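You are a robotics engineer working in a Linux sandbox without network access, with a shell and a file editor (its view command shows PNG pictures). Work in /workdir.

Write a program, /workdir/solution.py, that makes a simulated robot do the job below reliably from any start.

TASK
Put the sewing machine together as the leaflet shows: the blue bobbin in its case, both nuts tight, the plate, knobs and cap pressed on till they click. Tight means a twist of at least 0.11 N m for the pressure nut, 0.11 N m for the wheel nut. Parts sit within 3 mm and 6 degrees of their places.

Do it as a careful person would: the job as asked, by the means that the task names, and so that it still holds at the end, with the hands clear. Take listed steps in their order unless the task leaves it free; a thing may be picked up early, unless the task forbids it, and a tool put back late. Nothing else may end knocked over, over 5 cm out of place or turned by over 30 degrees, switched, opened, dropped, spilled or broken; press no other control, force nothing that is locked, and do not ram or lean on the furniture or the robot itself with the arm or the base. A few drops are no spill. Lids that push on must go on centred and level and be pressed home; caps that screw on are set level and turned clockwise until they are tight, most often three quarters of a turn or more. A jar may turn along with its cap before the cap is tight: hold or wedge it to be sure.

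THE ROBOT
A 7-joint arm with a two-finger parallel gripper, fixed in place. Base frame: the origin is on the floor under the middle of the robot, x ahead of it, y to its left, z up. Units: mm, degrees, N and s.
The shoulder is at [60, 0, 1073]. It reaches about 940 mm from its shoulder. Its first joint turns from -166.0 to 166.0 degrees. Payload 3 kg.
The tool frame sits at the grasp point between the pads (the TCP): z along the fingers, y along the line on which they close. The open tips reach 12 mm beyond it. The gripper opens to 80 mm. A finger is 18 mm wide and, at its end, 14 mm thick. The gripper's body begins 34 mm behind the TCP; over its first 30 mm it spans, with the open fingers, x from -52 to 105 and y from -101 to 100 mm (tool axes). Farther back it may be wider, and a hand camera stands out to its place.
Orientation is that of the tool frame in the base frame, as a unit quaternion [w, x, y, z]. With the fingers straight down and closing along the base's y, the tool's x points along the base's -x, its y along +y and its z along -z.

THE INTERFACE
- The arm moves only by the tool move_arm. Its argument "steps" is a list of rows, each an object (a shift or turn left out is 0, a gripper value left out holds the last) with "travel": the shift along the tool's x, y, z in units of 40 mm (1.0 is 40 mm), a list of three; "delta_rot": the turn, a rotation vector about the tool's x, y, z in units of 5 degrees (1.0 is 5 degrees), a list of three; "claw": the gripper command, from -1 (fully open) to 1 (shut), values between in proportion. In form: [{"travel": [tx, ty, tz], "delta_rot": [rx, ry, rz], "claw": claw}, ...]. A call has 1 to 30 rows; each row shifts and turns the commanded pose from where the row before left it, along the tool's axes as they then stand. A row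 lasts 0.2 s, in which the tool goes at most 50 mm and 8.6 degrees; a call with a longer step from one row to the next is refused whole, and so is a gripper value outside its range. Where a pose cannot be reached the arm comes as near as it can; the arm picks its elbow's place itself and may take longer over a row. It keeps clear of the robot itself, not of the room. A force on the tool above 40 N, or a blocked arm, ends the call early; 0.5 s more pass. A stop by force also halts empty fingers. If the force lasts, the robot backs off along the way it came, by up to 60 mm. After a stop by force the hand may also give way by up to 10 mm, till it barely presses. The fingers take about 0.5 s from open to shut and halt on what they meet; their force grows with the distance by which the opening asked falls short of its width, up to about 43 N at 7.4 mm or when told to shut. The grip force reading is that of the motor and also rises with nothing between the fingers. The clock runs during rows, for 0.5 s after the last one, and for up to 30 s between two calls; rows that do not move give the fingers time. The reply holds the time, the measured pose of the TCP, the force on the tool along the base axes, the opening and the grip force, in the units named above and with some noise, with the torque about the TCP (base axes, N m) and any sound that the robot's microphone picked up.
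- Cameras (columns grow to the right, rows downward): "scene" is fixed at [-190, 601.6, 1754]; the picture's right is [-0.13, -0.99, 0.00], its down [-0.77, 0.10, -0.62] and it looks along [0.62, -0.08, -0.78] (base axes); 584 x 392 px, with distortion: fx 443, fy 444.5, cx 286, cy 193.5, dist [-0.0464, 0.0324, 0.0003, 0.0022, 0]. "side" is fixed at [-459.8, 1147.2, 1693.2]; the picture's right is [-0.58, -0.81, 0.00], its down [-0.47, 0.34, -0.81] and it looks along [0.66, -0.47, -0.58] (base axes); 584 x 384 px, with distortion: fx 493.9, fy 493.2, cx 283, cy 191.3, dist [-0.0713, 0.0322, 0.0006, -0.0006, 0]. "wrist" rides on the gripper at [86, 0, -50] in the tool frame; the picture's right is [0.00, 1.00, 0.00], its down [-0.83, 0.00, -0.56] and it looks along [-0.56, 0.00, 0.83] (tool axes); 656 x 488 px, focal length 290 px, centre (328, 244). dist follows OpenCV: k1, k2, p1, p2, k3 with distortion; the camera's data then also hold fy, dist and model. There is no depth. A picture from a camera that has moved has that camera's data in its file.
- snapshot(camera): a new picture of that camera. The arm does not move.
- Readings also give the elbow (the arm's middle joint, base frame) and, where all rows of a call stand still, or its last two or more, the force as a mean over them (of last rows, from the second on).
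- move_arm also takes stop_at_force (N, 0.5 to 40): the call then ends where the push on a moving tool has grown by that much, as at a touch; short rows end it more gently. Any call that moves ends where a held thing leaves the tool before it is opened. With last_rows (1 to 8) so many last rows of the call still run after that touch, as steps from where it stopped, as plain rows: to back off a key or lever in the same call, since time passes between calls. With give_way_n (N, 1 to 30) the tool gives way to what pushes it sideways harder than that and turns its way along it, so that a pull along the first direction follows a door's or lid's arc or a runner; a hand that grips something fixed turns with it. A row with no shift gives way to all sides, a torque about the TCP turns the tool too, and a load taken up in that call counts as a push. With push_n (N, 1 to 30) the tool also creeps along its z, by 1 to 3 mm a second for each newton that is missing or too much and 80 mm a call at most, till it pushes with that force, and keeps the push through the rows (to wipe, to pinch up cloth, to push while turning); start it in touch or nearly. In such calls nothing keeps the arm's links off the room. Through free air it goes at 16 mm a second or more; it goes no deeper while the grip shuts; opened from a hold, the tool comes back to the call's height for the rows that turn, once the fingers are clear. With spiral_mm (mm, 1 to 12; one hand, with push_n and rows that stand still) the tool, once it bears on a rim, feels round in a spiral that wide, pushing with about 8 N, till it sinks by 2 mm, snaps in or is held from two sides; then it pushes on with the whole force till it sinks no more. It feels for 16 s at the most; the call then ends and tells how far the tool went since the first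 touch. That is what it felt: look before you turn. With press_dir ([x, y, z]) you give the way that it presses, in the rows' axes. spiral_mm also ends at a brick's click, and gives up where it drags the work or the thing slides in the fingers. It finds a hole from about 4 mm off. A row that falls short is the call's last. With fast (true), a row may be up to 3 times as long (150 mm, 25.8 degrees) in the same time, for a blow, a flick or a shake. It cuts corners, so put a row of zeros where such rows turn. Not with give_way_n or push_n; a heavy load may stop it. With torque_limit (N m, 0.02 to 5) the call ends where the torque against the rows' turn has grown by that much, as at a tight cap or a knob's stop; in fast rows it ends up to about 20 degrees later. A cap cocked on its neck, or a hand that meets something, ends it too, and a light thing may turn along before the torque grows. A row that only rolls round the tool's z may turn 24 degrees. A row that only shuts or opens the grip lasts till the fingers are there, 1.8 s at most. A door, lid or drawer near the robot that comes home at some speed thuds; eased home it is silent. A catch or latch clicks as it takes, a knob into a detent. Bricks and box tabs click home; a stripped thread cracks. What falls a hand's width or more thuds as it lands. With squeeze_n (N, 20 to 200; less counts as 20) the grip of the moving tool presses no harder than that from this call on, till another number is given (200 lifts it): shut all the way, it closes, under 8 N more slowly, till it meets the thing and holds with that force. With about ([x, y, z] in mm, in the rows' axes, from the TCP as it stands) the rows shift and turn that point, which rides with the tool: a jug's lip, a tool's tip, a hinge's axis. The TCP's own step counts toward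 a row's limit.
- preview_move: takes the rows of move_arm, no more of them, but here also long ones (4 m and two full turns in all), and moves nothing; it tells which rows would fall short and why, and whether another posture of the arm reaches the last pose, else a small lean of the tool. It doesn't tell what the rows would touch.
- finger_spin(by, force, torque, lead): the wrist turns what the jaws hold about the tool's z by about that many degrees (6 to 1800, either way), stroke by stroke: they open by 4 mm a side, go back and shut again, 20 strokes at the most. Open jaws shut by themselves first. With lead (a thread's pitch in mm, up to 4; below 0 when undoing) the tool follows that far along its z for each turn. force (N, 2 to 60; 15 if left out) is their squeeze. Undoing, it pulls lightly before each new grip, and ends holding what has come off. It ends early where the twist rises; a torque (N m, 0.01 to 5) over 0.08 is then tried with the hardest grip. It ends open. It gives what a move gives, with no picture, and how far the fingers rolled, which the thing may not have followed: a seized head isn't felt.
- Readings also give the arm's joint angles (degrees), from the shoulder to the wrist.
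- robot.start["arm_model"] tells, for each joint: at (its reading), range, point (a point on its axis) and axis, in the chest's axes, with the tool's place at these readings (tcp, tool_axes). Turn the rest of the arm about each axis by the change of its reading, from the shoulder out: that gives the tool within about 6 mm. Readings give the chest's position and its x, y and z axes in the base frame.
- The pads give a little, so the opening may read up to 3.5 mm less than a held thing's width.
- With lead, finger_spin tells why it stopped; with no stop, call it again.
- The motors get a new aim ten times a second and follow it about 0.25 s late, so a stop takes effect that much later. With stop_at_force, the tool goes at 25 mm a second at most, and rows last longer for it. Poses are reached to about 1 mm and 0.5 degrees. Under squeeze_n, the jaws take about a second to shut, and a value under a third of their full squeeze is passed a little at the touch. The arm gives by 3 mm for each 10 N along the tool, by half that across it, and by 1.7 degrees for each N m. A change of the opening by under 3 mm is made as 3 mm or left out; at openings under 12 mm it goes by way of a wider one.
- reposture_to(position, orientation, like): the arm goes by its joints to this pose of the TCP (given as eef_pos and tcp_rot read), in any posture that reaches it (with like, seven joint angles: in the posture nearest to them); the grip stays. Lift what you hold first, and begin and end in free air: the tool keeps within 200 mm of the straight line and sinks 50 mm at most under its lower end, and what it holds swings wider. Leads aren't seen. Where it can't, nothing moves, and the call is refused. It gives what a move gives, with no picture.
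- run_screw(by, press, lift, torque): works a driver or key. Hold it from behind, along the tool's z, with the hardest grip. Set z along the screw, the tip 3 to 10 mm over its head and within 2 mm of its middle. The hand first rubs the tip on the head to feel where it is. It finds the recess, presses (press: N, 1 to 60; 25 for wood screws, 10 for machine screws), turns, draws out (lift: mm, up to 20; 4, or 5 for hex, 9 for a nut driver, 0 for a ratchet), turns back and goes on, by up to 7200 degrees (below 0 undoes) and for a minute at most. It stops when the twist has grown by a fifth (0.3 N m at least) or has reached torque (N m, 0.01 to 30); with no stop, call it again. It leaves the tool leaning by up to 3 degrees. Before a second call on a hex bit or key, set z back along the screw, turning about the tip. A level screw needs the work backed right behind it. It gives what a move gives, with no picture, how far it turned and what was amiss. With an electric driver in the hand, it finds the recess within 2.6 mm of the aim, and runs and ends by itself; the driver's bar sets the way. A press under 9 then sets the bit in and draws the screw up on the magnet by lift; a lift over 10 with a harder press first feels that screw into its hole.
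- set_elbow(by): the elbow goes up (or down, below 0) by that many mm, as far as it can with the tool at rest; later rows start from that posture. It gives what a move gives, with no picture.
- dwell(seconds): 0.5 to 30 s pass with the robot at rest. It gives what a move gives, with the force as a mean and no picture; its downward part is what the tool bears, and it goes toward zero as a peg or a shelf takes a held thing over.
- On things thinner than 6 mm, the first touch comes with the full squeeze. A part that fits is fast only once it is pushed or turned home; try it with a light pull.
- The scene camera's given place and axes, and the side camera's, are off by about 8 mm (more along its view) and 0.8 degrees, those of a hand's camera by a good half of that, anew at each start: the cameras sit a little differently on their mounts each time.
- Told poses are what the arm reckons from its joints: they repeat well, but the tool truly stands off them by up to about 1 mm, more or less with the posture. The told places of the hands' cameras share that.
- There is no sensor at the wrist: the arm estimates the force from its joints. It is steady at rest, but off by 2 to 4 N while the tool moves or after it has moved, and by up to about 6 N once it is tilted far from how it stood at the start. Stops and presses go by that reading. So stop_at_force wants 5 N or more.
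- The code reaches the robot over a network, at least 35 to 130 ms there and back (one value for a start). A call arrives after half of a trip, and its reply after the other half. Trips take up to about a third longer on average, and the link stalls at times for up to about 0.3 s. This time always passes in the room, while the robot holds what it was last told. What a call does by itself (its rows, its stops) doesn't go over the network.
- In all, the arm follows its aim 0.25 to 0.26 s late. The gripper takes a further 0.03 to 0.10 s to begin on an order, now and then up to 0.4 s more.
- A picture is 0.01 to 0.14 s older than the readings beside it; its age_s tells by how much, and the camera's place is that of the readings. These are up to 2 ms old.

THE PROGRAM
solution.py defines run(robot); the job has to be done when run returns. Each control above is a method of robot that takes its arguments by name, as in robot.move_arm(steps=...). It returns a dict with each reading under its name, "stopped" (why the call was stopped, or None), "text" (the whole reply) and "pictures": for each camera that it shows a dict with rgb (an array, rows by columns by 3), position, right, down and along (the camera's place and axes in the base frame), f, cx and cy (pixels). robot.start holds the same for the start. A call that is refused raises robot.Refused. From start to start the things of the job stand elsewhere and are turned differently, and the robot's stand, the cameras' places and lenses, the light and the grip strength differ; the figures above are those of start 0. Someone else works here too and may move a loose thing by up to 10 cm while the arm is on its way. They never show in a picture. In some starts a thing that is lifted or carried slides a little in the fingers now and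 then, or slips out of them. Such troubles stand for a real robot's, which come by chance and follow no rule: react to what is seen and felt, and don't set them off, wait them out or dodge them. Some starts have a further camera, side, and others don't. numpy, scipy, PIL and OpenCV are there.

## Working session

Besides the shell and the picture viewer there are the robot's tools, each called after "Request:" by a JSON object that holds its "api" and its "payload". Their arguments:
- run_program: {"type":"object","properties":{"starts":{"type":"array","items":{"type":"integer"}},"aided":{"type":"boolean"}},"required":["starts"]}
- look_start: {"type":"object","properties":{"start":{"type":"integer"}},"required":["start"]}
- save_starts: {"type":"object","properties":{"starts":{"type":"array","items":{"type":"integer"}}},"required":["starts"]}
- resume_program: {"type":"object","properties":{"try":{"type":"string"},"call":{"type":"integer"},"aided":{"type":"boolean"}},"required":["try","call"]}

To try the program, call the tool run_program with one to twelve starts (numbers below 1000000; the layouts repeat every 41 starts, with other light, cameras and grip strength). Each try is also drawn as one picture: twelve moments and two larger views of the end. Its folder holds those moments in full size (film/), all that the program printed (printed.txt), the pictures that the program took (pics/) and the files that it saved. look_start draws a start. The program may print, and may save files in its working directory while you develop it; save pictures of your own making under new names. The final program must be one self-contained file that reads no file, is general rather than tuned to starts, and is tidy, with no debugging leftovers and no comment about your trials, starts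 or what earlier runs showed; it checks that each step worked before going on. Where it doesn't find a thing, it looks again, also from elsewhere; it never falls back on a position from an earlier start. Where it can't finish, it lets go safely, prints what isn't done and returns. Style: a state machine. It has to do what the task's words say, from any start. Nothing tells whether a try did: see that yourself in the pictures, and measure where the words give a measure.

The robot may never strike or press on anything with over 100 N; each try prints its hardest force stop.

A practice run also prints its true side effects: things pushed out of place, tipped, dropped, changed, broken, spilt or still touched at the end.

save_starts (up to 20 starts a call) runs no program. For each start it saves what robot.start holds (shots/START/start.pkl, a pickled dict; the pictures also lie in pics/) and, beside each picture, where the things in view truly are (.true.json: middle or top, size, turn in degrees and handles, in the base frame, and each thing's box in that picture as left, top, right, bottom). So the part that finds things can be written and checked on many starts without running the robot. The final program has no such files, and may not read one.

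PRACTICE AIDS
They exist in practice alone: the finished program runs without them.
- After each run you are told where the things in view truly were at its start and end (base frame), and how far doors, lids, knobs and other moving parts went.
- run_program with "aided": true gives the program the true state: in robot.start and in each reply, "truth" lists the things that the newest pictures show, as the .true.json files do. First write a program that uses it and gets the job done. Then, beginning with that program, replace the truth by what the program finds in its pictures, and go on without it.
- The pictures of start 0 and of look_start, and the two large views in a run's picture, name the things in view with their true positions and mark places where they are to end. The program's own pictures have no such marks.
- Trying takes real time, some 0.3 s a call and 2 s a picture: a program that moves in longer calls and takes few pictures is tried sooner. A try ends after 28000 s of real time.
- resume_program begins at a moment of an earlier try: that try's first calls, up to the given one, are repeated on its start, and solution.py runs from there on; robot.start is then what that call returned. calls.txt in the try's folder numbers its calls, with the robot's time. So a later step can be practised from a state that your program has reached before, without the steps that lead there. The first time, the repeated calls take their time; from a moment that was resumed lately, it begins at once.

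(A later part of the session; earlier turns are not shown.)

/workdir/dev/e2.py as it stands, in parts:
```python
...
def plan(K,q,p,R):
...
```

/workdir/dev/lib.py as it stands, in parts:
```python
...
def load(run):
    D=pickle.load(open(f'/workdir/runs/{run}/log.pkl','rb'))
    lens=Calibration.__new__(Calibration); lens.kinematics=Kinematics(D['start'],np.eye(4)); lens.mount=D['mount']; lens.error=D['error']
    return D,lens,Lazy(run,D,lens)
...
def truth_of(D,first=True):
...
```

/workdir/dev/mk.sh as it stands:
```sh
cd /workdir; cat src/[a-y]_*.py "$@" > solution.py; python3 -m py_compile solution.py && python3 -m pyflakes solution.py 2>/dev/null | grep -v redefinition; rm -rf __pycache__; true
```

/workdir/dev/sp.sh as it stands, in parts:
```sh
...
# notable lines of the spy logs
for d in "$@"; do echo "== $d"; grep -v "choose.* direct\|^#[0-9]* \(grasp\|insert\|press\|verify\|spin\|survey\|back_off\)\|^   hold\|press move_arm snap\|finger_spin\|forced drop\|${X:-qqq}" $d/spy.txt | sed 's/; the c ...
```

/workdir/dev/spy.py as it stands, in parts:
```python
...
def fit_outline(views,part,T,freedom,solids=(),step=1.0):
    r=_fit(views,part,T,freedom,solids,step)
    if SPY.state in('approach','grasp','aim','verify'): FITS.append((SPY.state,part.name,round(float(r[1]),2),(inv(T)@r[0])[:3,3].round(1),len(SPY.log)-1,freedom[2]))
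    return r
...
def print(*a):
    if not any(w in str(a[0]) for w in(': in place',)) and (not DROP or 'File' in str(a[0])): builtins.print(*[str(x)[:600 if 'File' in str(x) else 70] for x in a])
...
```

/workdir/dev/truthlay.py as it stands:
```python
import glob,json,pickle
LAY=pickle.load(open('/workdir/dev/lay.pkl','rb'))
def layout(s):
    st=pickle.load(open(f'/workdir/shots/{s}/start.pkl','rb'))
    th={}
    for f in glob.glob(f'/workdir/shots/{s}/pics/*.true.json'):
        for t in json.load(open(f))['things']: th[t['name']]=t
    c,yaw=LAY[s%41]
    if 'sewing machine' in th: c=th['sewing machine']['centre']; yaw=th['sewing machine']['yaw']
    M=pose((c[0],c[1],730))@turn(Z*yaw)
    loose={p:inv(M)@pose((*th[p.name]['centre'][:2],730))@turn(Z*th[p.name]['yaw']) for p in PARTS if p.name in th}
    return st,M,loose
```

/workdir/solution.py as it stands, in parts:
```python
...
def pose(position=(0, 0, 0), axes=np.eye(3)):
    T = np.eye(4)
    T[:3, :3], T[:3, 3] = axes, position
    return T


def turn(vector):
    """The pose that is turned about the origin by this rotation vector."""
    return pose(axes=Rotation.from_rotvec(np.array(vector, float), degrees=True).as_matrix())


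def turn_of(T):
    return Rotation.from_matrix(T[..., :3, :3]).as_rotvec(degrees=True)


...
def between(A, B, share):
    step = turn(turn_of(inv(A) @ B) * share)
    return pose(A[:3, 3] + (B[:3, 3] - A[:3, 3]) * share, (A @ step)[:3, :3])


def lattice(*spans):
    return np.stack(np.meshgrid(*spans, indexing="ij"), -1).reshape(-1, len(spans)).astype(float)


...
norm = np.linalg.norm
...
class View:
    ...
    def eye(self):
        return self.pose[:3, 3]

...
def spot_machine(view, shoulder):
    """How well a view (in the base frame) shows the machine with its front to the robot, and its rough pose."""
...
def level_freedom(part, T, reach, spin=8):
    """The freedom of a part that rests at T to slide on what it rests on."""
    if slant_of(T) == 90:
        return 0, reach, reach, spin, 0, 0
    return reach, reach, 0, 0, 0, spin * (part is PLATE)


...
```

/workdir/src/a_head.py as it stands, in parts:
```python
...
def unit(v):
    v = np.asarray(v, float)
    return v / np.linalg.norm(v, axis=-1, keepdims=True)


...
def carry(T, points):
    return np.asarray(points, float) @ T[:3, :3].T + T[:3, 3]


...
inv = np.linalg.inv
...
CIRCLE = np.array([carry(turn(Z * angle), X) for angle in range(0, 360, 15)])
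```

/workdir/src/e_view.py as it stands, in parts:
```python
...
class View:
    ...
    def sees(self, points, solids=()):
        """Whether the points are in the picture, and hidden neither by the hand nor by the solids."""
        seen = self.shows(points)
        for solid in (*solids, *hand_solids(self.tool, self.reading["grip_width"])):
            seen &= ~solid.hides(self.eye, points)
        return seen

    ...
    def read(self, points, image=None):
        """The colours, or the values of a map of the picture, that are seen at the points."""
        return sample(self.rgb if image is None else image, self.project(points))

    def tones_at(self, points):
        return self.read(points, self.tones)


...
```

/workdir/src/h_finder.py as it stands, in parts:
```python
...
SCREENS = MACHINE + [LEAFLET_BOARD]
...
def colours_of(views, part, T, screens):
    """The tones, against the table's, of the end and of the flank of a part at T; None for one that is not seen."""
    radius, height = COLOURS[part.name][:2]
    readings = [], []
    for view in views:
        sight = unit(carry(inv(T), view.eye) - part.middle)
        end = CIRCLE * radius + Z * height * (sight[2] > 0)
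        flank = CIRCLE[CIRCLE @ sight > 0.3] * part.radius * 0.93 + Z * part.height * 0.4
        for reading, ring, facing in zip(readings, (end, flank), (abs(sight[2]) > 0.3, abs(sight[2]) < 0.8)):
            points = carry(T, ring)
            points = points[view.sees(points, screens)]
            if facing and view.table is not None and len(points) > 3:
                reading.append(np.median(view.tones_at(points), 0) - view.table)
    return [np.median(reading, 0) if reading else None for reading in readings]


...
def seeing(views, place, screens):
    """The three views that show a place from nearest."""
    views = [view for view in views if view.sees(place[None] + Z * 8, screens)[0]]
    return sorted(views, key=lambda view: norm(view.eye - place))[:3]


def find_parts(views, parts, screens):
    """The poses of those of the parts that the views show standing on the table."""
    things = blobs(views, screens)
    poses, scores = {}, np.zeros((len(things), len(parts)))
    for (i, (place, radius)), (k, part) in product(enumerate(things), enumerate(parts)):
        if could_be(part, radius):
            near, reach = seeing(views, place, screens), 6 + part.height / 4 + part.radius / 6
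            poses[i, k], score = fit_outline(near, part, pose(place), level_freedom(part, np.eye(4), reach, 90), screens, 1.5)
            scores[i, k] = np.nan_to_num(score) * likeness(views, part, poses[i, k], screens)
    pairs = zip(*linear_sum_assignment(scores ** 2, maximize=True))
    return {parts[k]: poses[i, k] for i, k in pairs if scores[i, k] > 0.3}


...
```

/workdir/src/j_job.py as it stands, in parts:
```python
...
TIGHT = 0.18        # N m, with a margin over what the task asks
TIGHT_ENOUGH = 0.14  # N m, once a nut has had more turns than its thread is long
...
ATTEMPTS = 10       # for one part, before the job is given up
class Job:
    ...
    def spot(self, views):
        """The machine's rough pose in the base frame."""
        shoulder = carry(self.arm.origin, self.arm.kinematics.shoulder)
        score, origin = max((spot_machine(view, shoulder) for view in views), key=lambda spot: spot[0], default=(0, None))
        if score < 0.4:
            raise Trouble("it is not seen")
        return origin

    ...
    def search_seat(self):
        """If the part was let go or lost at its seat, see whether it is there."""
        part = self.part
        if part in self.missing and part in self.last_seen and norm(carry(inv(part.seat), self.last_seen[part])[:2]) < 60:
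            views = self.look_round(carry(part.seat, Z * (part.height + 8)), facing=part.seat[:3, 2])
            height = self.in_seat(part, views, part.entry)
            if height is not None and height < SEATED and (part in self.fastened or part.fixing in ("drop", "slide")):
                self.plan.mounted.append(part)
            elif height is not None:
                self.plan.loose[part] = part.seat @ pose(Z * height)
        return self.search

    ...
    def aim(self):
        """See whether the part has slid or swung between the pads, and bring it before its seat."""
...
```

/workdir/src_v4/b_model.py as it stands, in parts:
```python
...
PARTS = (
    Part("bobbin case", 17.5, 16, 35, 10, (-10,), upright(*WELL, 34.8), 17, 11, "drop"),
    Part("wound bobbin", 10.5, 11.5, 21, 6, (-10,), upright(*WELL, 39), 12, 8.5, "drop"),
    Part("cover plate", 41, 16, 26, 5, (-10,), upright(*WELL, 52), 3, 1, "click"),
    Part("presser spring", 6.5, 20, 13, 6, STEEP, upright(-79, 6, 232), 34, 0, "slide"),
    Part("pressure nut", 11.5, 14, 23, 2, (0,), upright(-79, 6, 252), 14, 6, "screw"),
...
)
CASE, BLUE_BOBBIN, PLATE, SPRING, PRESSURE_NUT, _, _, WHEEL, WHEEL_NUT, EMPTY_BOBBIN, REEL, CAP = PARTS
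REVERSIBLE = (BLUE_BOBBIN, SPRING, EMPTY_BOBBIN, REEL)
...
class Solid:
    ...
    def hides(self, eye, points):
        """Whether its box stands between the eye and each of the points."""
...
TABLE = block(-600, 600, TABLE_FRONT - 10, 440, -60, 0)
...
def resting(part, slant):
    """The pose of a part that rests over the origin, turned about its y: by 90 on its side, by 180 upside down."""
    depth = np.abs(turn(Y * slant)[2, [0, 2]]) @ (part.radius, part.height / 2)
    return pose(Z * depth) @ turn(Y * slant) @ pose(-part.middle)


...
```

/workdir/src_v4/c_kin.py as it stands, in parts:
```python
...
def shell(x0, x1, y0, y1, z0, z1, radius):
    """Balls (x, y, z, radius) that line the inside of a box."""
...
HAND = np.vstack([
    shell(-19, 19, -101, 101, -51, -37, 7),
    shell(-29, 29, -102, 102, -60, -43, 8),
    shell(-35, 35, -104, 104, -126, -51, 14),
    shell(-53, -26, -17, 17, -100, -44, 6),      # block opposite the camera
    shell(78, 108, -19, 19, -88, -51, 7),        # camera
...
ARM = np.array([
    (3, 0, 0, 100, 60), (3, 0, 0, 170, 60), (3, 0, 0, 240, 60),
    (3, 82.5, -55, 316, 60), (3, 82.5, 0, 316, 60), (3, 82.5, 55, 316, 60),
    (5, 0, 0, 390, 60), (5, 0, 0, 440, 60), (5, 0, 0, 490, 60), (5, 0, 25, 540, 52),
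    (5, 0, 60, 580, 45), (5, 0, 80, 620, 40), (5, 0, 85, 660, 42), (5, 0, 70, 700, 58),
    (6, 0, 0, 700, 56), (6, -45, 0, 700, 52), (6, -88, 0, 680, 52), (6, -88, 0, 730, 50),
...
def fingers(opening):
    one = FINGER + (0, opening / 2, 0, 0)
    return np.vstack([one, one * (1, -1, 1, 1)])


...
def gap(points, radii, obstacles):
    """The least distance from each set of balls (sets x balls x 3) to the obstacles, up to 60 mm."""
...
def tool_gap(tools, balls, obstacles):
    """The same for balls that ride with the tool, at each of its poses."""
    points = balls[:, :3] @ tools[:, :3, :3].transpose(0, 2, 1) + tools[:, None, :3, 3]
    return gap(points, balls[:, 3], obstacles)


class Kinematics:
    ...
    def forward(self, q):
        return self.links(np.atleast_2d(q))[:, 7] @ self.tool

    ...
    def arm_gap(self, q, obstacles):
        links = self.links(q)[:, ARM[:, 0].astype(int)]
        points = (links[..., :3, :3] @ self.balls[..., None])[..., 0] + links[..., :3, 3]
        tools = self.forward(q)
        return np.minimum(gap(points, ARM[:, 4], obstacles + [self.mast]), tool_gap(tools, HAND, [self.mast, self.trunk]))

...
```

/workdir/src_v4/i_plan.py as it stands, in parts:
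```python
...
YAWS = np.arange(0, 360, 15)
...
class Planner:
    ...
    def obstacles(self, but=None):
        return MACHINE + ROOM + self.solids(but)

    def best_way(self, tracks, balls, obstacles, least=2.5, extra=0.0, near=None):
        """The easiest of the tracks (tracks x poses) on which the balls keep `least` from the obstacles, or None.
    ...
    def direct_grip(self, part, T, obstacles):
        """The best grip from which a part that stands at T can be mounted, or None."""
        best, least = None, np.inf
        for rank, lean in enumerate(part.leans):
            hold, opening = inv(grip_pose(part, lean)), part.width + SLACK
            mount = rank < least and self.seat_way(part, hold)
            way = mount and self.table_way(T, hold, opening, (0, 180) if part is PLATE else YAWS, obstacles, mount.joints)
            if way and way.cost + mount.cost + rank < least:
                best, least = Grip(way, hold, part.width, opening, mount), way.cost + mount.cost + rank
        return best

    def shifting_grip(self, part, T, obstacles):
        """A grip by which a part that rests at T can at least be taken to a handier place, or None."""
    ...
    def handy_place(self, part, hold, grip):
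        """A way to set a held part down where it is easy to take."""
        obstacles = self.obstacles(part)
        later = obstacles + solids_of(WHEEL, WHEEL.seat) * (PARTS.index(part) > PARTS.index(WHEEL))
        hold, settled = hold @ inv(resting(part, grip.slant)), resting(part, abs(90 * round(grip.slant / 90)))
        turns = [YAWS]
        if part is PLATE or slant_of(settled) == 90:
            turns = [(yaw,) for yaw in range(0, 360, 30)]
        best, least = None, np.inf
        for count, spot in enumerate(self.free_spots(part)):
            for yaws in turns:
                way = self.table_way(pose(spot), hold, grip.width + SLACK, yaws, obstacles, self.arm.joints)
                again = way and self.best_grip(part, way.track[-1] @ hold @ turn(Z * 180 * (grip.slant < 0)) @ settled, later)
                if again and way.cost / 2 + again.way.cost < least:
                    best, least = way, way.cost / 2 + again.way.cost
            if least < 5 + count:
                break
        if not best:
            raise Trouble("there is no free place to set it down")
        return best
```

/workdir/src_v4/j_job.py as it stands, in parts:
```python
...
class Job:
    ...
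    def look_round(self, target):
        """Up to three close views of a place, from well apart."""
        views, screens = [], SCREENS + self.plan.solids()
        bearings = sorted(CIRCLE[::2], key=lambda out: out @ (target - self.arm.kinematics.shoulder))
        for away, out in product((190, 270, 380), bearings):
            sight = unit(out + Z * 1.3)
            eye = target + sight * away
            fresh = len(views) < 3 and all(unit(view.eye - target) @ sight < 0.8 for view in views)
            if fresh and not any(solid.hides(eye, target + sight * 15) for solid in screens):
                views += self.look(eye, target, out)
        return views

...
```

```bash
cd /workdir; cat > dev/b4.py <<'E'
exec(open('/workdir/dev/lib.py').read())
for run in sys.argv[1:]:
    try: D,lens,V=load(run)
    except Exception: continue
    views=[V[k] for k,l in enumerate(D['log']) if l['name']=='survey']
    tr=truth_of(D)
    for part in (BLUE_BOBBIN,EMPTY_BOBBIN):
        if part not in tr: continue
        T=tr[part]; o=[]
        for view in views:
            sight = unit(carry(inv(T), view.eye) - part.middle)
            flank = CIRCLE[CIRCLE @ sight > 0.3] * part.radius * 0.93 + Z * part.height * 0.4
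            P=carry(T,flank); P=P[view.sees(P,SCREENS)]
            if len(P)>3 and view.table is not None:
                o.append((round(abs(sight[2]),2), round(float((np.median(view.tones_at(P),0)-view.table)[1]),2)))
        print(run[4:],part.name[:5],sorted(o)[:3])
E
ls runs | grep -E '^03[0-5]_' | OMP_NUM_THREADS=1 xargs -P 2 -n 6 python3 dev/b4.py 2>&1 | sort | sed 's/np.float64//g' | sort -k2,2 -k3 | uniq
```

```text
start31 empty [((0.48), 0.07), ((0.56), 0.08), ((0.7), 0.11)]
start22 empty [((0.48), 0.1), ((0.69), 0.11), ((0.77), 0.1)]
start8 empty [((0.5), 0.1), ((0.56), 0.09), ((0.7), 0.1)]
start51 empty [((0.52), 0.13), ((0.7), 0.12), ((0.89), 0.09)]
start38 empty [((0.53), 0.08), ((0.6), 0.08), ((0.69), 0.06)]
start33 empty [((0.54), 0.06), ((0.61), 0.06), ((0.69), 0.03)]
start21 empty [((0.54), 0.06), ((0.62), 0.06), ((0.7), 0.04)]
start34 empty [((0.55), 0.04), ((0.63), 0.06), ((0.7), 0.06)]
start37 empty [((0.55), 0.09), ((0.64), 0.09), ((0.74), 0.07)]
start50 empty [((0.56), 0.06), ((0.65), 0.07), ((0.72), 0.05)]
start16 empty [((0.57), 0.08), ((0.7), 0.06), ((0.82), 0.07)]
start48 empty [((0.57), 0.09), ((0.66), 0.09), ((0.77), 0.06)]
start46 empty [((0.58), 0.1), ((0.68), 0.08), ((0.77), 0.06)]
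start53 empty [((0.59), 0.12), ((0.69), 0.1), ((0.79), 0.08)]
start28 empty [((0.6), 0.08), ((0.7), 0.08), ((0.79), 0.07)]
start18 empty [((0.62), 0.11), ((0.73), 0.1), ((0.84), 0.09)]
start20 empty [((0.66), 0.1), ((0.76), 0.09), ((0.85), 0.08)]
start2 empty [((0.69), 0.07), ((0.79), 0.1), ((0.85), 0.07)]
start19 empty [((0.71), 0.06), ((0.73), 0.06), ((0.85), 0.07)]
start58 empty [((0.71), 0.08), ((0.8), 0.07), ((0.88), 0.09)]
start47 empty [((0.72), 0.05), ((0.84), 0.05), ((0.93), 0.07)]
start64 empty [((0.74), 0.1), ((0.81), 0.07), ((0.88), 0.09)]
start84 empty [((0.79), 0.1), ((0.83), 0.07), ((0.9), 0.08)]
start85 empty [((0.8), 0.09), ((0.88), 0.1), ((0.92), 0.1)]
start26 empty [((0.8), 0.09), ((0.91), 0.07)]
start35 empty [((0.82), 0.07), ((0.87), 0.1), ((0.93), 0.11)]
start45 empty [((0.83), 0.08), ((0.92), 0.09)]
start32 empty [((0.83), 0.09), ((0.85), 0.09), ((0.93), 0.09)]
start32 empty [((0.84), 0.09), ((0.85), 0.08), ((0.93), 0.08)]
start36 empty [((0.86), 0.08), ((0.93), 0.12)]
start30 empty [((0.87), 0.09), ((0.87), 0.09)]
start82 empty [((0.88), 0.1), ((0.89), 0.09), ((0.93), 0.12)]
start45 wound [((0.48), 0.4), ((0.54), 0.51), ((0.62), 0.55)]
start30 wound [((0.49), 0.35), ((0.58), 0.43), ((0.69), 0.27)]
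start19 wound [((0.52), 0.38), ((0.61), 0.52), ((0.71), 0.44)]
start53 wound [((0.56), 0.28), ((0.64), 0.48), ((0.72), 0.47)]
start48 wound [((0.56), 0.28), ((0.65), 0.31), ((0.76), 0.3)]
start85 wound [((0.58), 0.27), ((0.66), 0.41), ((0.74), 0.4)]
start16 wound [((0.58), 0.36), ((0.66), 0.44), ((0.76), 0.45)]
start26 wound [((0.58), 0.49), ((0.67), 0.58), ((0.71), 0.28)]
start8 wound [((0.59), 0.32), ((0.66), 0.48), ((0.78), 0.44)]
start8 wound [((0.59), 0.37), ((0.66), 0.48), ((0.77), 0.43)]
start2 wound [((0.62), 0.5), ((0.74), 0.46), ((0.85), 0.25)]
start58 wound [((0.65), 0.44), ((0.71), 0.43), ((0.84), 0.28)]
start64 wound [((0.65), 0.51), ((0.77), 0.52), ((0.78), 0.34)]
start20 wound [((0.71), 0.28), ((0.78), 0.29), ((0.85), 0.16)]
start50 wound [((0.71), 0.32), ((0.83), 0.29), ((0.91), 0.07)]
start21 wound [((0.72), 0.34), ((0.81), 0.14), ((0.9), 0.13)]
start46 wound [((0.72), 0.34), ((0.85), 0.31), ((0.94), 0.07)]
start84 wound [((0.73), 0.33), ((0.83), 0.14), ((0.92), 0.09)]
start22 wound [((0.73), 0.37), ((0.86), 0.27), ((0.93), 0.09)]
start36 wound [((0.75), 0.29), ((0.85), 0.11), ((0.85), 0.26)]
start47 wound [((0.78), 0.17), ((0.9), 0.09), ((0.9), 0.13)]
start37 wound [((0.79), 0.29), ((0.9), 0.06)]
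start28 wound [((0.79), 0.4), ((0.88), 0.13), ((0.91), 0.21)]
start51 wound [((0.79), 0.47), ((0.9), 0.05)]
start35 wound [((0.83), 0.36), ((0.85), 0.2), ((0.94), 0.07)]
start33 wound [((0.84), 0.17), ((0.91), 0.09)]
start32 wound [((0.86), 0.1), ((0.91), 0.11), ((0.92), 0.1)]
start32 wound [((0.86), 0.12), ((0.91), 0.11), ((0.92), 0.11)]
start38 wound [((0.86), 0.32)]
start31 wound [((0.86), 0.42), ((0.91), 0.15), ((0.94), 0.09)]
start82 wound [((0.87), 0.08), ((0.88), 0.17)]
start18 wound [((0.89), 0.19), ((0.92), 0.1), ((0.93), 0.18)]
start34 wound [((0.89), 0.28), ((0.91), 0.08), ((0.91), 0.12)]
```

```bash
cd /workdir; sed -i 's/abs(sight\[2\]) < 0.8))/abs(sight[2]) < 0.85))/' src/h_finder.py; grep -n "0.85" src/h_finder.py; ls runs | grep -E '^03[0-5]_' | OMP_NUM_THREADS=1 xargs -P 2 -n 6 python3 dev/b3.py 2>&1 | sort | awk '$2<"[\x270.2" || /WRONG/'; sh dev/mk.sh; awk 'length>130' solution.py | wc -l;  awk 'length>120' solution.py | wc -l; python3 -m pyflakes solution.py
```

```text
83:        for reading, ring, facing in zip(readings, (end, flank), (abs(sight[2]) > 0.3, abs(sight[2]) < 0.85)):
start20 ['0.11 wheel nut', '0.23 reel cap'] low wheel nut 0.43 
start30 ['0.1 empty bobbin', '0.29 reel cap'] low cover plate 0.45 
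start33 ['0.18 empty bobbin', '0.21 reel cap'] low cover plate 0.38 
start36 ['0.15 reel cap', '0.19 cover plate'] low wheel nut 0.41 
start47 ['0.18 empty bobbin', '0.2 wheel nut'] low wheel nut 0.45 
start82 ['0.0 empty bobbin', '0.38 reel cap'] low wheel nut 0.5 
3
21
python3.13: No module named pyflakes
```

```bash
cd /workdir; awk 'length>120 {print FILENAME": "FNR": "length": "$0}' src/*.py; python3 - <<'E'
import ast,re,collections
s=open('solution.py').read(); t=ast.parse(s)
words=collections.Counter(re.findall(r'\w+',s))
names=set()
for n in ast.walk(t):
    if isinstance(n,(ast.FunctionDef,ast.ClassDef)): names.add(n.name)
    if isinstance(n,ast.Name) and isinstance(n.ctx,ast.Store): names.add(n.id)
    if isinstance(n,ast.Attribute) and isinstance(n.ctx,ast.Store): names.add(n.attr)
    if isinstance(n,ast.arg): names.add(n.arg)
    if isinstance(n,ast.alias): names.add(n.asname or n.name)
print([n for n in names if words[n]<2])
for f in ast.walk(t):
    if isinstance(f,ast.FunctionDef):
        st={n.id for n in ast.walk(f) if isinstance(n,ast.Name) and isinstance(n.ctx,ast.Store)}|{a.arg for a in f.args.args}
        ld={n.id for n in ast.walk(f) if isinstance(n,ast.Name) and isinstance(n.ctx,ast.Load)}
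        if st-ld-{'_','self'}: print(f.name,st-ld-{'_','self'})
E
```

```text
src/c_kin.py: 21: 123: FINGER = np.vstack([shell(-9, 9, 0, 14, -8, 12, 3), shell(-10, 10, 0, 20, -22, -6, 4), shell(-10, 10, 0, 26, -36, -20, 5)])
src/c_kin.py: 162: 122:         return np.minimum(gap(points, ARM[:, 4], obstacles + [self.mast]), tool_gap(tools, HAND, [self.mast, self.trunk]))
src/d_arm.py: 100: 121:             rows = [{"travel": (step[:3, 3] / 40).tolist(), "delta_rot": (turn_of(step) / 5).tolist()} for step in steps]
src/d_arm.py: 109: 122:         line = np.array([between(a, b, share) for a, b in zip(stations, stations[1:]) for share in np.linspace(0, 1, 21)])
src/h_finder.py: 121: 126:             poses[i, k], score = fit_outline(near, part, pose(place), level_freedom(part, np.eye(4), reach, 90), screens, 1.5)
src/i_plan.py: 14: 124: TIGHT_PINCHES = lattice((0, 12, 15, 18, 21, 25, 30, 35, 40, 48), (0, 3, -3, 6, -6), (0, 13, -13, 25, -25), (0, -4), (10, 4))
src/i_plan.py: 72: 131:                 room[free] = np.min([room[free], tool_gap(tools[free], balls, obstacles), tool_gap(tools[free], HAND, [TABLE])], 0)
src/i_plan.py: 113: 122:             way = mount and self.table_way(T, hold, opening, (0, 180) if part is PLATE else YAWS, obstacles, mount.joints)
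src/i_plan.py: 197: 124:         reach, far = (norm((spots - point)[:, :2], axis=1) for point in (self.arm.kinematics.shoulder, self.arm.aim[:3, 3]))
src/i_plan.py: 217: 126:                 again = way and self.best_grip(part, way.track[-1] @ hold @ turn(Z * 180 * (grip.slant < 0)) @ settled, later)
src/j_job.py: 96: 128:         self.line = self.part.seat @ pose(local[:3, 3] * (1, 1, 0)) @ turn(Z * np.degrees(np.arctan2(local[1, 0], local[0, 0])))
src/j_job.py: 125: 129:         way = self.plan.best_way(tracks, np.vstack([HAND, fingers(80)]), self.plan.obstacles() + [TABLE], 20, np.abs(rolls) / 12)
src/j_job.py: 140: 124:             fresh = len(views) < 3 and sight @ facing > 0.1 and all(unit(view.eye - target) @ sight < 0.8 for view in views)
src/j_job.py: 155: 125:         here, nearby = (fit_outline([view], part, T, level_freedom(part, T, reach, 0), self.screens)[1] for reach in (3, 12))
src/j_job.py: 201: 121:         """Follow a nut's thread from the angle `start` to -reach, then open and swing back to +reach; the torque met."""
src/j_job.py: 227: 122:         score, origin = max((spot_machine(view, shoulder) for view in views), key=lambda spot: spot[0], default=(0, None))
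src/j_job.py: 270: 136:             for place, radius in [one for one in found if all(norm(one[0] - other) > 10 for other in examined)][:len(self.missing) + 2]:
src/j_job.py: 280: 122:         if part in self.missing and part in self.last_seen and norm(carry(inv(part.seat), self.last_seen[part])[:2]) < 60:
src/j_job.py: 309: 137:             grip = self.attempts[part] < ATTEMPTS / 2 and self.plan.shifting_grip(part, self.plan.loose[part], self.plan.obstacles(part))
src/j_job.py: 442: 126:             reply = self.robot.finger_spin(by=540, force=15, torque=TIGHT if turns < thread + 3 else TIGHT_ENOUGH, lead=pitch)
src/j_job.py: 540: 123:         print("Not done: " + ", ".join(part.name for part in self.to_do) if self.to_do else "The machine is put together.")
['CAP']
```

```bash
cd /workdir; cp -r src src_v5; python3 - <<'E'
def sub(f,a,b):
    p='src/'+f; s=open(p).read(); assert s.count(a)==1,(f,a,s.count(a)); open(p,'w').write(s.replace(a,b))
sub('b_model.py','EMPTY_BOBBIN, REEL, CAP = PARTS','EMPTY_BOBBIN, REEL, _ = PARTS')
sub('c_kin.py','''FINGER = np.vstack([shell(-9, 9, 0, 14, -8, 12, 3), shell(-10, 10, 0, 20, -22, -6, 4), shell(-10, 10, 0, 26, -36, -20, 5)])''',
'''FINGER = np.vstack([
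    shell(-9, 9, 0, 14, -8, 12, 3),
    shell(-10, 10, 0, 20, -22, -6, 4),
    shell(-10, 10, 0, 26, -36, -20, 5),
])''')
sub('c_kin.py','''        tools = self.forward(q)
        return np.minimum(gap(points, ARM[:, 4], obstacles + [self.mast]), tool_gap(tools, HAND, [self.mast, self.trunk]))''',
'''        hand = tool_gap(self.forward(q), HAND, [self.mast, self.trunk])
        return np.minimum(gap(points, ARM[:, 4], obstacles + [self.mast]), hand)''')
sub('d_arm.py','''            rows = [{"travel": (step[:3, 3] / 40).tolist(), "delta_rot": (turn_of(step) / 5).tolist()} for step in steps]''',
'''            rows = [{"travel": (step[:3, 3] / 40).tolist(), "delta_rot": (turn_of(step) / 5).tolist()}
                    for step in steps]''')
sub('d_arm.py','''        line = np.array([between(a, b, share) for a, b in zip(stations, stations[1:]) for share in np.linspace(0, 1, 21)])''',
'''        shares = np.linspace(0, 1, 21)
        line = np.array([between(a, b, share) for a, b in zip(stations, stations[1:]) for share in shares])''')
sub('h_finder.py','''            near, reach = seeing(views, place, screens), 6 + part.height / 4 + part.radius / 6
            poses[i, k], score = fit_outline(near, part, pose(place), level_freedom(part, np.eye(4), reach, 90), screens, 1.5)''',
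'''            freedom = level_freedom(part, np.eye(4), 6 + part.height / 4 + part.radius / 6, 90)
            poses[i, k], score = fit_outline(seeing(views, place, screens), part, pose(place), freedom, screens, 1.5)''')
sub('i_plan.py','''TIGHT_PINCHES = lattice((0, 12, 15, 18, 21, 25, 30, 35, 40, 48), (0, 3, -3, 6, -6), (0, 13, -13, 25, -25), (0, -4), (10, 4))''',
'''TIGHT_PINCHES = lattice((0, 12, 15, 18, 21, 25, 30, 35, 40, 48), (0, 3, -3, 6, -6),
                        (0, 13, -13, 25, -25), (0, -4), (10, 4))''')
sub('i_plan.py','''                room[free] = np.min([room[free], tool_gap(tools[free], balls, obstacles), tool_gap(tools[free], HAND, [TABLE])], 0)
''','''                gaps = tool_gap(tools[free], balls, obstacles), tool_gap(tools[free], HAND, [TABLE])
                room[free] = np.min([room[free], *gaps], 0)
''')
sub('i_plan.py','''        best, least = None, np.inf
        for rank, lean in enumerate(part.leans):''','''        best, least = None, np.inf
        yaws = (0, 180) if part is PLATE else YAWS
        for rank, lean in enumerate(part.leans):''')
sub('i_plan.py','''opening, (0, 180) if part is PLATE else YAWS, obstacles, mount.joints)''','''opening, yaws, obstacles, mount.joints)''')
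sub('i_plan.py','''        reach, far = (norm((spots - point)[:, :2], axis=1) for point in (self.arm.kinematics.shoulder, self.arm.aim[:3, 3]))''',
'''        reach = norm((spots - self.arm.kinematics.shoulder)[:, :2], axis=1)
        far = norm((spots - self.arm.aim[:3, 3])[:, :2], axis=1)''')
sub('i_plan.py','''        hold, settled = hold @ inv(resting(part, grip.slant)), resting(part, abs(90 * round(grip.slant / 90)))
''','''        hold = hold @ inv(resting(part, grip.slant))
        settled = turn(Z * 180 * (grip.slant < 0)) @ resting(part, abs(90 * round(grip.slant / 90)))
''')
sub('i_plan.py','''way.track[-1] @ hold @ turn(Z * 180 * (grip.slant < 0)) @ settled, later)''','''way.track[-1] @ hold @ settled, later)''')
sub('j_job.py','''        self.line = self.part.seat @ pose(local[:3, 3] * (1, 1, 0)) @ turn(Z * np.degrees(np.arctan2(local[1, 0], local[0, 0])))''',
'''        angle = np.degrees(np.arctan2(local[1, 0], local[0, 0]))
        self.line = self.part.seat @ pose(local[:3, 3] * (1, 1, 0)) @ turn(Z * angle)''')
sub('j_job.py','''        way = self.plan.best_way(tracks, np.vstack([HAND, fingers(80)]), self.plan.obstacles() + [TABLE], 20, np.abs(rolls) / 12)''',
'''        balls, obstacles = np.vstack([HAND, fingers(80)]), self.plan.obstacles() + [TABLE]
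        way = self.plan.best_way(tracks, balls, obstacles, least=20, extra=np.abs(rolls) / 12)''')
sub('j_job.py','''            fresh = len(views) < 3 and sight @ facing > 0.1 and all(unit(view.eye - target) @ sight < 0.8 for view in views)
            if fresh and not any(solid.hides(eye, target + sight * 15) for solid in screens):''',
'''            fresh = len(views) < 3 and all(unit(view.eye - target) @ sight < 0.8 for view in views)
            if fresh and sight @ facing > 0.1 and not any(solid.hides(eye, target + sight * 15) for solid in screens):''')
sub('j_job.py','''        here, nearby = (fit_outline([view], part, T, level_freedom(part, T, reach, 0), self.screens)[1] for reach in (3, 12))''',
'''        here, nearby = (fit_outline([view], part, T, level_freedom(part, T, reach, 0), self.screens)[1]
                        for reach in (3, 12))''')
sub('j_job.py','''        """Follow a nut's thread from the angle `start` to -reach, then open and swing back to +reach; the torque met."""''',
'''        """Follow a nut's thread from the angle `start` to -reach, open and swing back to +reach; the torque met."""''')
sub('j_job.py','''        score, origin = max((spot_machine(view, shoulder) for view in views), key=lambda spot: spot[0], default=(0, None))''',
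'''        spots = [spot_machine(view, shoulder) for view in views]
        score, origin = max(spots, key=lambda spot: spot[0], default=(0, None))''')
sub('j_job.py','''            for place, radius in [one for one in found if all(norm(one[0] - other) > 10 for other in examined)][:len(self.missing) + 2]:''',
'''            found = [(place, radius) for place, radius in found if all(norm(place - other) > 10 for other in examined)]
            for place, radius in found[:len(self.missing) + 2]:''')
sub('j_job.py','''        part = self.part
        if part in self.missing and part in self.last_seen and norm(carry(inv(part.seat), self.last_seen[part])[:2]) < 60:''',
'''        part = self.part
        near_seat = part in self.last_seen and norm(carry(inv(part.seat), self.last_seen[part])[:2]) < 60
        if part in self.missing and near_seat:''')
sub('j_job.py','''            grip = self.attempts[part] < ATTEMPTS / 2 and self.plan.shifting_grip(part, self.plan.loose[part], self.plan.obstacles(part))''',
'''            T, obstacles = self.plan.loose[part], self.plan.obstacles(part)
            grip = self.attempts[part] < ATTEMPTS / 2 and self.plan.shifting_grip(part, T, obstacles)''')
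sub('j_job.py','''            reply = self.robot.finger_spin(by=540, force=15, torque=TIGHT if turns < thread + 3 else TIGHT_ENOUGH, lead=pitch)''',
'''            torque = TIGHT if turns < thread + 3 else TIGHT_ENOUGH
            reply = self.robot.finger_spin(by=540, force=15, torque=torque, lead=pitch)''')
sub('j_job.py','''        print("Not done: " + ", ".join(part.name for part in self.to_do) if self.to_do else "The machine is put together.")''',
'''        left = ", ".join(part.name for part in self.to_do)
        print(f"Not done: {left}" if left else "The machine is put together.")''')
E
grep -n "CAP\b" src/*.py dev/spy.py | head; sh dev/mk.sh; awk 'length>120' solution.py | wc -l; grep -n -B3 "^# -----" solution.py | head -70
```

```text
0
24-    """A step did not go as it should."""
25-
26-
27:# ---------------------------------------------------------------- geometry
--
76-CIRCLE = np.array([carry(turn(Z * angle), X) for angle in range(0, 360, 15)])
77-
78-
79:# ---------------------------------------------------------------- the machine and its parts
--
261-    cover -= norm(places + 3 * axes[:, 2] - part.middle, axis=1) / 100
262-    return pose(places[np.where(free, cover, -np.inf).argmax()], axes)
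263-
264:# ---------------------------------------------------------------- kinematics and clearance
--
442-        return index[good], q[good], cost[good]
443-
444-
445:# ---------------------------------------------------------------- the arm
--
629-        if stopped:
630-            raise Trouble(f"the arm was stopped on its way: {stopped}")
631-
632:# ---------------------------------------------------------------- pictures
--
761-        return aimed(eye, ahead, np.cross(ahead, up)) @ inv(self.in_tool)
762-
763-
764:# ---------------------------------------------------------------- finding the machine
--
897-                        loss="soft_l1", f_scale=0.3)
898-    return frame(fit.x) if np.quantile(np.abs(fit.fun), 0.8) < 0.7 else None
899-
900:# ---------------------------------------------------------------- fitting a part's outline
--
1008-    return reach, reach, 0, 0, 0, spin * (part is PLATE)
1009-
1010-
1011:# ---------------------------------------------------------------- finding the loose parts
--
1171-    return [suspect[1:] for suspect in sorted(found, key=lambda suspect: -suspect[0])]
1172-
1173-
1174:# ---------------------------------------------------------------- planning grips
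--
1400-        return best
1401-
1402-
1403:# ---------------------------------------------------------------- the job
```

```bash
cd /workdir; for f in c_kin e_view g_outline; do sed -i '1i\\' src/$f.py; done; sh dev/mk.sh; grep -n -B3 "^# -----" solution.py | grep -c '^[0-9]*-$'; cp solution.py dev/final_v6.py
```

```text
20
```

Request:
{"api": "run_program", "payload": {"starts": [147,148,150,152,162,163]}}

```text
start 147: the program ran to its end; ended at 862 s after 413 calls; force stops 0; side effects: none; picture: runs/036_start147/film.png
truly, at the start (base frame, mm): bobbin case middle [119.0, 477.0, 738.0], turned -115.0 degrees; wound bobbin middle [275.0, 317.0, 736.0], turned 88.0 degrees; presser spring middle [296.0, 188.0, 740.0], turned 79.0 degrees; hand wheel middle [553.0, 122.0, 748.0], turned -140.0 degrees; thread reel middle [409.0, 96.0, 752.0], turned 155.0 degrees; empty bobbin middle [201.0, 654.0, 736.0], turned -79.0 degrees; cover plate middle [121.0, 624.0, 738.0], turned -159.0 degrees; pressure nut middle [320.0, 235.0, 737.0], turned 108.0 degrees; tension knob middle [257.0, 251.0, 740.0], turned -166.0 degrees; stitch knob middle [678.0, 308.0, 741.0], turned 118.0 degrees; wheel nut middle [569.0, -7.0, 738.0], turned 54.0 degrees; reel cap middle [675.0, 189.0, 737.0], turned -156.0 degrees
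truly, at the end (base frame, mm): bobbin case middle [287.0, 509.0, 773.0], turned -177.0 degrees; wound bobbin middle [287.0, 509.0, 775.0], turned 28.0 degrees; presser spring middle [353.0, 470.0, 972.0], turned 139.0 degrees; hand wheel middle [530.0, 283.0, 930.0], turned -135.0 degrees; thread reel middle [421.0, 393.0, 980.0], turned 155.0 degrees; empty bobbin middle [487.0, 326.0, 976.0], turned -94.0 degrees; cover plate middle [286.0, 510.0, 790.0], turned 136.0 degrees; pressure nut middle [352.0, 470.0, 989.0], turned -178.0 degrees; tension knob middle [323.0, 437.0, 895.0], turned 135.0 degrees; stitch knob middle [451.0, 296.0, 855.0], turned 135.0 degrees; wheel nut middle [549.0, 264.0, 930.0], turned 45.0 degrees; reel cap middle [421.0, 392.0, 1010.0], turned -157.0 degrees; sewing machine middle [403.0, 410.0, 872.0], turned -45.0 degrees
bobbin case: in place
wound bobbin: in place
cover plate: in place
presser spring: in place
pressure nut: in place
stitch knob: in place
tension knob: in place
hand wheel: in place
wheel nut: in place
empty bobbin: in place
thread reel: in place
reel cap: in place
The machine is put together.

start 148: the program ran to its end; ended at 844 s after 450 calls; force stops 0; side effects: none; picture: runs/036_start148/film.png
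truly, at the start (base frame, mm): bobbin case middle [277.0, 667.0, 738.0], turned 66.0 degrees; wound bobbin middle [215.0, 689.0, 736.0], turned 139.0 degrees; presser spring middle [331.0, 507.0, 740.0], turned -59.0 degrees; hand wheel middle [872.0, 214.0, 748.0], turned -55.0 degrees; thread reel middle [487.0, 301.0, 752.0], turned -152.0 degrees; empty bobbin middle [408.0, 698.0, 736.0], turned -7.0 degrees; cover plate middle [356.0, 423.0, 738.0], turned -124.0 degrees; pressure nut middle [265.0, 529.0, 737.0], turned -31.0 degrees; tension knob middle [446.0, 370.0, 740.0], turned 0.0 degrees; stitch knob middle [595.0, 207.0, 741.0], turned -85.0 degrees; wheel nut middle [836.0, 39.0, 738.0], turned 49.0 degrees; reel cap middle [513.0, 196.0, 737.0], turned 132.0 degrees; sewing machine middle [580.0, 445.0, 872.0], turned -45.0 degrees
truly, at the end (base frame, mm): bobbin case middle [466.0, 543.0, 781.0], turned 48.0 degrees; wound bobbin middle [215.0, 689.0, 736.0], turned 139.0 degrees; presser spring middle [331.0, 507.0, 740.0], turned -59.0 degrees; hand wheel middle [872.0, 214.0, 748.0], turned -55.0 degrees; thread reel middle [487.0, 301.0, 752.0], turned -152.0 degrees; empty bobbin middle [408.0, 698.0, 736.0], turned -7.0 degrees; cover plate middle [356.0, 423.0, 738.0], turned -124.0 degrees; pressure nut middle [265.0, 529.0, 737.0], turned -31.0 degrees; tension knob middle [446.0, 370.0, 740.0], turned 0.0 degrees; stitch knob middle [595.0, 207.0, 741.0], turned -85.0 degrees; wheel nut middle [836.0, 39.0, 738.0], turned 49.0 degrees; reel cap middle [513.0, 196.0, 737.0], turned 132.0 degrees; sewing machine middle [580.0, 445.0, 872.0], turned -45.0 degrees
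bobbin case: the arm was stopped on its way: the held thing left the tool; the commanded pose is now the measured one
bobbin case: it is not found
bobbin case: it is not found
bobbin case: it is not found
bobbin case: the hand cannot get at it
Not done: bobbin case, wound bobbin, cover plate, presser spring, pressure nut, stitch knob, tension knob, hand wheel, wheel nut, empty bobbin, thread reel, reel cap

start 150: the program ran to its end; ended at 958 s after 468 calls; force stops 0; side effects: none; picture: runs/036_start150/film.png
truly, at the start (base frame, mm): bobbin case middle [83.0, 648.0, 738.0], turned -155.0 degrees; wound bobbin middle [267.0, 353.0, 736.0], turned 88.0 degrees; presser spring middle [581.0, 267.0, 740.0], turned 134.0 degrees; hand wheel middle [775.0, 374.0, 748.0], turned 51.0 degrees; thread reel middle [451.0, 162.0, 752.0], turned -127.0 degrees; empty bobbin middle [183.0, 664.0, 736.0], turned -43.0 degrees; cover plate middle [257.0, 766.0, 738.0], turned -45.0 degrees; pressure nut middle [208.0, 543.0, 737.0], turned -94.0 degrees; tension knob middle [260.0, 481.0, 740.0], turned 26.0 degrees; stitch knob middle [542.0, 150.0, 741.0], turned -49.0 degrees; wheel nut middle [524.0, 221.0, 738.0], turned -135.0 degrees; reel cap middle [328.0, 304.0, 737.0], turned -102.0 degrees; sewing machine middle [438.0, 516.0, 872.0], turned -45.0 degrees
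truly, at the end (base frame, mm): bobbin case middle [321.0, 616.0, 773.0], turned 161.0 degrees; wound bobbin middle [322.0, 615.0, 775.0], turned 44.0 degrees; presser spring middle [387.0, 575.0, 972.0], turned 149.0 degrees; hand wheel middle [566.0, 389.0, 930.0], turned 45.0 degrees; thread reel middle [456.0, 498.0, 980.0], turned -52.0 degrees; empty bobbin middle [522.0, 433.0, 976.0], turned -73.0 degrees; cover plate middle [322.0, 616.0, 790.0], turned -45.0 degrees; pressure nut middle [387.0, 576.0, 989.0], turned -101.0 degrees; tension knob middle [358.0, 543.0, 895.0], turned -45.0 degrees; stitch knob middle [486.0, 402.0, 855.0], turned 135.0 degrees; wheel nut middle [585.0, 370.0, 930.0], turned -135.0 degrees; reel cap middle [456.0, 499.0, 1010.0], turned -87.0 degrees; sewing machine middle [438.0, 516.0, 872.0], turned -45.0 degrees
bobbin case: in place
wound bobbin: in place
cover plate: in place
presser spring: in place
pressure nut: in place
stitch knob: in place
tension knob: in place
hand wheel: in place
wheel nut: in place
empty bobbin: in place
thread reel: in place
reel cap: in place
The machine is put together.

start 152: the program ran to its end; ended at 907 s after 437 calls; force stops 0; side effects: none; picture: runs/036_start152/film.png
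truly, at the start (base frame, mm): bobbin case middle [111.0, 360.0, 738.0], turned -5.0 degrees; wound bobbin middle [43.0, 579.0, 736.0], turned 116.0 degrees; presser spring middle [17.0, 494.0, 740.0], turned 130.0 degrees; hand wheel middle [698.0, 269.0, 748.0], turned 89.0 degrees; thread reel middle [304.0, 189.0, 752.0], turned 18.0 degrees; empty bobbin middle [185.0, 579.0, 736.0], turned -3.0 degrees; cover plate middle [147.0, 722.0, 738.0], turned -73.0 degrees; pressure nut middle [124.0, 432.0, 737.0], turned -156.0 degrees; tension knob middle [230.0, 372.0, 740.0], turned -144.0 degrees; stitch knob middle [441.0, 73.0, 741.0], turned -133.0 degrees; wheel nut middle [464.0, 153.0, 738.0], turned 49.0 degrees; reel cap middle [626.0, 91.0, 737.0], turned -171.0 degrees; sewing machine middle [403.0, 410.0, 872.0], turned -45.0 degrees
truly, at the end (base frame, mm): bobbin case middle [286.0, 510.0, 773.0], turned -87.0 degrees; wound bobbin middle [286.0, 510.0, 775.0], turned 56.0 degrees; presser spring middle [352.0, 469.0, 972.0], turned 131.0 degrees; hand wheel middle [530.0, 283.0, 930.0], turned 46.0 degrees; thread reel middle [421.0, 392.0, 980.0], turned -13.0 degrees; empty bobbin middle [487.0, 327.0, 976.0], turned -25.0 degrees; cover plate middle [286.0, 510.0, 790.0], turned 135.0 degrees; pressure nut middle [352.0, 470.0, 989.0], turned -157.0 degrees; tension knob middle [323.0, 437.0, 895.0], turned 135.0 degrees; stitch knob middle [451.0, 296.0, 855.0], turned -45.0 degrees; wheel nut middle [549.0, 264.0, 930.0], turned 45.0 degrees; reel cap middle [421.0, 393.0, 1010.0], turned -111.0 degrees; sewing machine middle [403.0, 410.0, 872.0], turned -45.0 degrees
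bobbin case: in place
wound bobbin: in place
cover plate: in place
presser spring: in place
pressure nut: in place
stitch knob: in place
tension knob: in place
hand wheel: in place
wheel nut: in place
empty bobbin: it is not between the fingers
empty bobbin: in place
thread reel: in place
reel cap: in place
The machine is put together.

start 162: the program ran to its end; ended at 926 s after 452 calls; force stops 0; side effects: none; picture: runs/036_start162/film.png
truly, at the start (base frame, mm): bobbin case middle [336.0, 382.0, 738.0], turned -131.0 degrees; wound bobbin middle [666.0, 393.0, 736.0], turned 75.0 degrees; presser spring middle [425.0, 325.0, 740.0], turned -179.0 degrees; hand wheel middle [611.0, -292.0, 748.0], turned 124.0 degrees; thread reel middle [387.0, -186.0, 752.0], turned -103.0 degrees; empty bobbin middle [462.0, 500.0, 736.0], turned -151.0 degrees; cover plate middle [518.0, 393.0, 738.0], turned -89.0 degrees; pressure nut middle [421.0, -62.0, 737.0], turned -73.0 degrees; tension knob middle [448.0, -152.0, 740.0], turned -29.0 degrees; stitch knob middle [399.0, 100.0, 741.0], turned 72.0 degrees; wheel nut middle [491.0, -212.0, 738.0], turned 30.0 degrees; reel cap middle [392.0, -110.0, 737.0], turned -162.0 degrees
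truly, at the end (base frame, mm): bobbin case middle [562.0, 258.0, 773.0], turned 169.0 degrees; wound bobbin middle [562.0, 258.0, 775.0], turned -45.0 degrees; presser spring middle [581.0, 184.0, 972.0], turned -164.0 degrees; hand wheel middle [575.0, -75.0, 930.0], turned 0.0 degrees; thread reel middle [574.0, 80.0, 980.0], turned -44.0 degrees; empty bobbin middle [575.0, -13.0, 976.0], turned 119.0 degrees; cover plate middle [563.0, 258.0, 790.0], turned -90.0 degrees; pressure nut middle [581.0, 183.0, 989.0], turned 2.0 degrees; tension knob middle [537.0, 181.0, 895.0], turned -90.0 degrees; stitch knob middle [528.0, -10.0, 855.0], turned -90.0 degrees; wheel nut middle [575.0, -102.0, 930.0], turned 0.0 degrees; reel cap middle [575.0, 80.0, 1010.0], turned -117.0 degrees; sewing machine middle [575.0, 105.0, 872.0], turned -90.0 degrees
bobbin case: in place
wound bobbin: in place
cover plate: it is not between the fingers
cover plate: in place
presser spring: in place
pressure nut: in place
stitch knob: in place
tension knob: in place
hand wheel: in place
wheel nut: in place
empty bobbin: in place
thread reel: in place
reel cap: in place
The machine is put together.

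start 163: the program ran to its end; ended at 1179 s after 720 calls; force stops 0; side effects: none; picture: runs/036_start163/film.png
truly, at the start (base frame, mm): bobbin case middle [131.0, 584.0, 738.0], turned 5.0 degrees; wound bobbin middle [312.0, 776.0, 736.0], turned 135.0 degrees; presser spring middle [292.0, 537.0, 740.0], turned -137.0 degrees; hand wheel middle [781.0, 180.0, 748.0], turned 0.0 degrees; thread reel middle [624.0, 133.0, 752.0], turned 116.0 degrees; empty bobbin middle [342.0, 503.0, 736.0], turned 149.0 degrees; cover plate middle [145.0, 758.0, 738.0], turned -64.0 degrees; pressure nut middle [240.0, 671.0, 737.0], turned -100.0 degrees; tension knob middle [345.0, 437.0, 740.0], turned 68.0 degrees; stitch knob middle [581.0, 186.0, 741.0], turned -97.0 degrees; wheel nut middle [524.0, 295.0, 738.0], turned -160.0 degrees; reel cap middle [675.0, 318.0, 737.0], turned -83.0 degrees; sewing machine middle [509.0, 516.0, 872.0], turned -45.0 degrees
truly, at the end (base frame, mm): bobbin case middle [393.0, 615.0, 773.0], turned -41.0 degrees; wound bobbin middle [392.0, 615.0, 775.0], turned 45.0 degrees; hand wheel middle [637.0, 389.0, 930.0], turned 45.0 degrees; thread reel middle [527.0, 498.0, 980.0], turned 161.0 degrees; empty bobbin middle [593.0, 433.0, 976.0], turned -151.0 degrees; cover plate middle [392.0, 616.0, 790.0], turned 135.0 degrees; pressure nut middle [458.0, 576.0, 989.0], turned -164.0 degrees; tension knob middle [429.0, 543.0, 895.0], turned 135.0 degrees; stitch knob middle [557.0, 402.0, 855.0], turned 135.0 degrees; wheel nut middle [655.0, 370.0, 930.0], turned -135.0 degrees; reel cap middle [527.0, 499.0, 1010.0], turned -68.0 degrees; sewing machine middle [509.0, 516.0, 872.0], turned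 -45.0 degrees
bobbin case: in place
wound bobbin: in place
cover plate: in place
presser spring: in place
pressure nut: in place
stitch knob: in place
tension knob: in place
hand wheel: in place
wheel nut: in place
empty bobbin: in place
thread reel: in place
reel cap: in place
The machine is put together.
```

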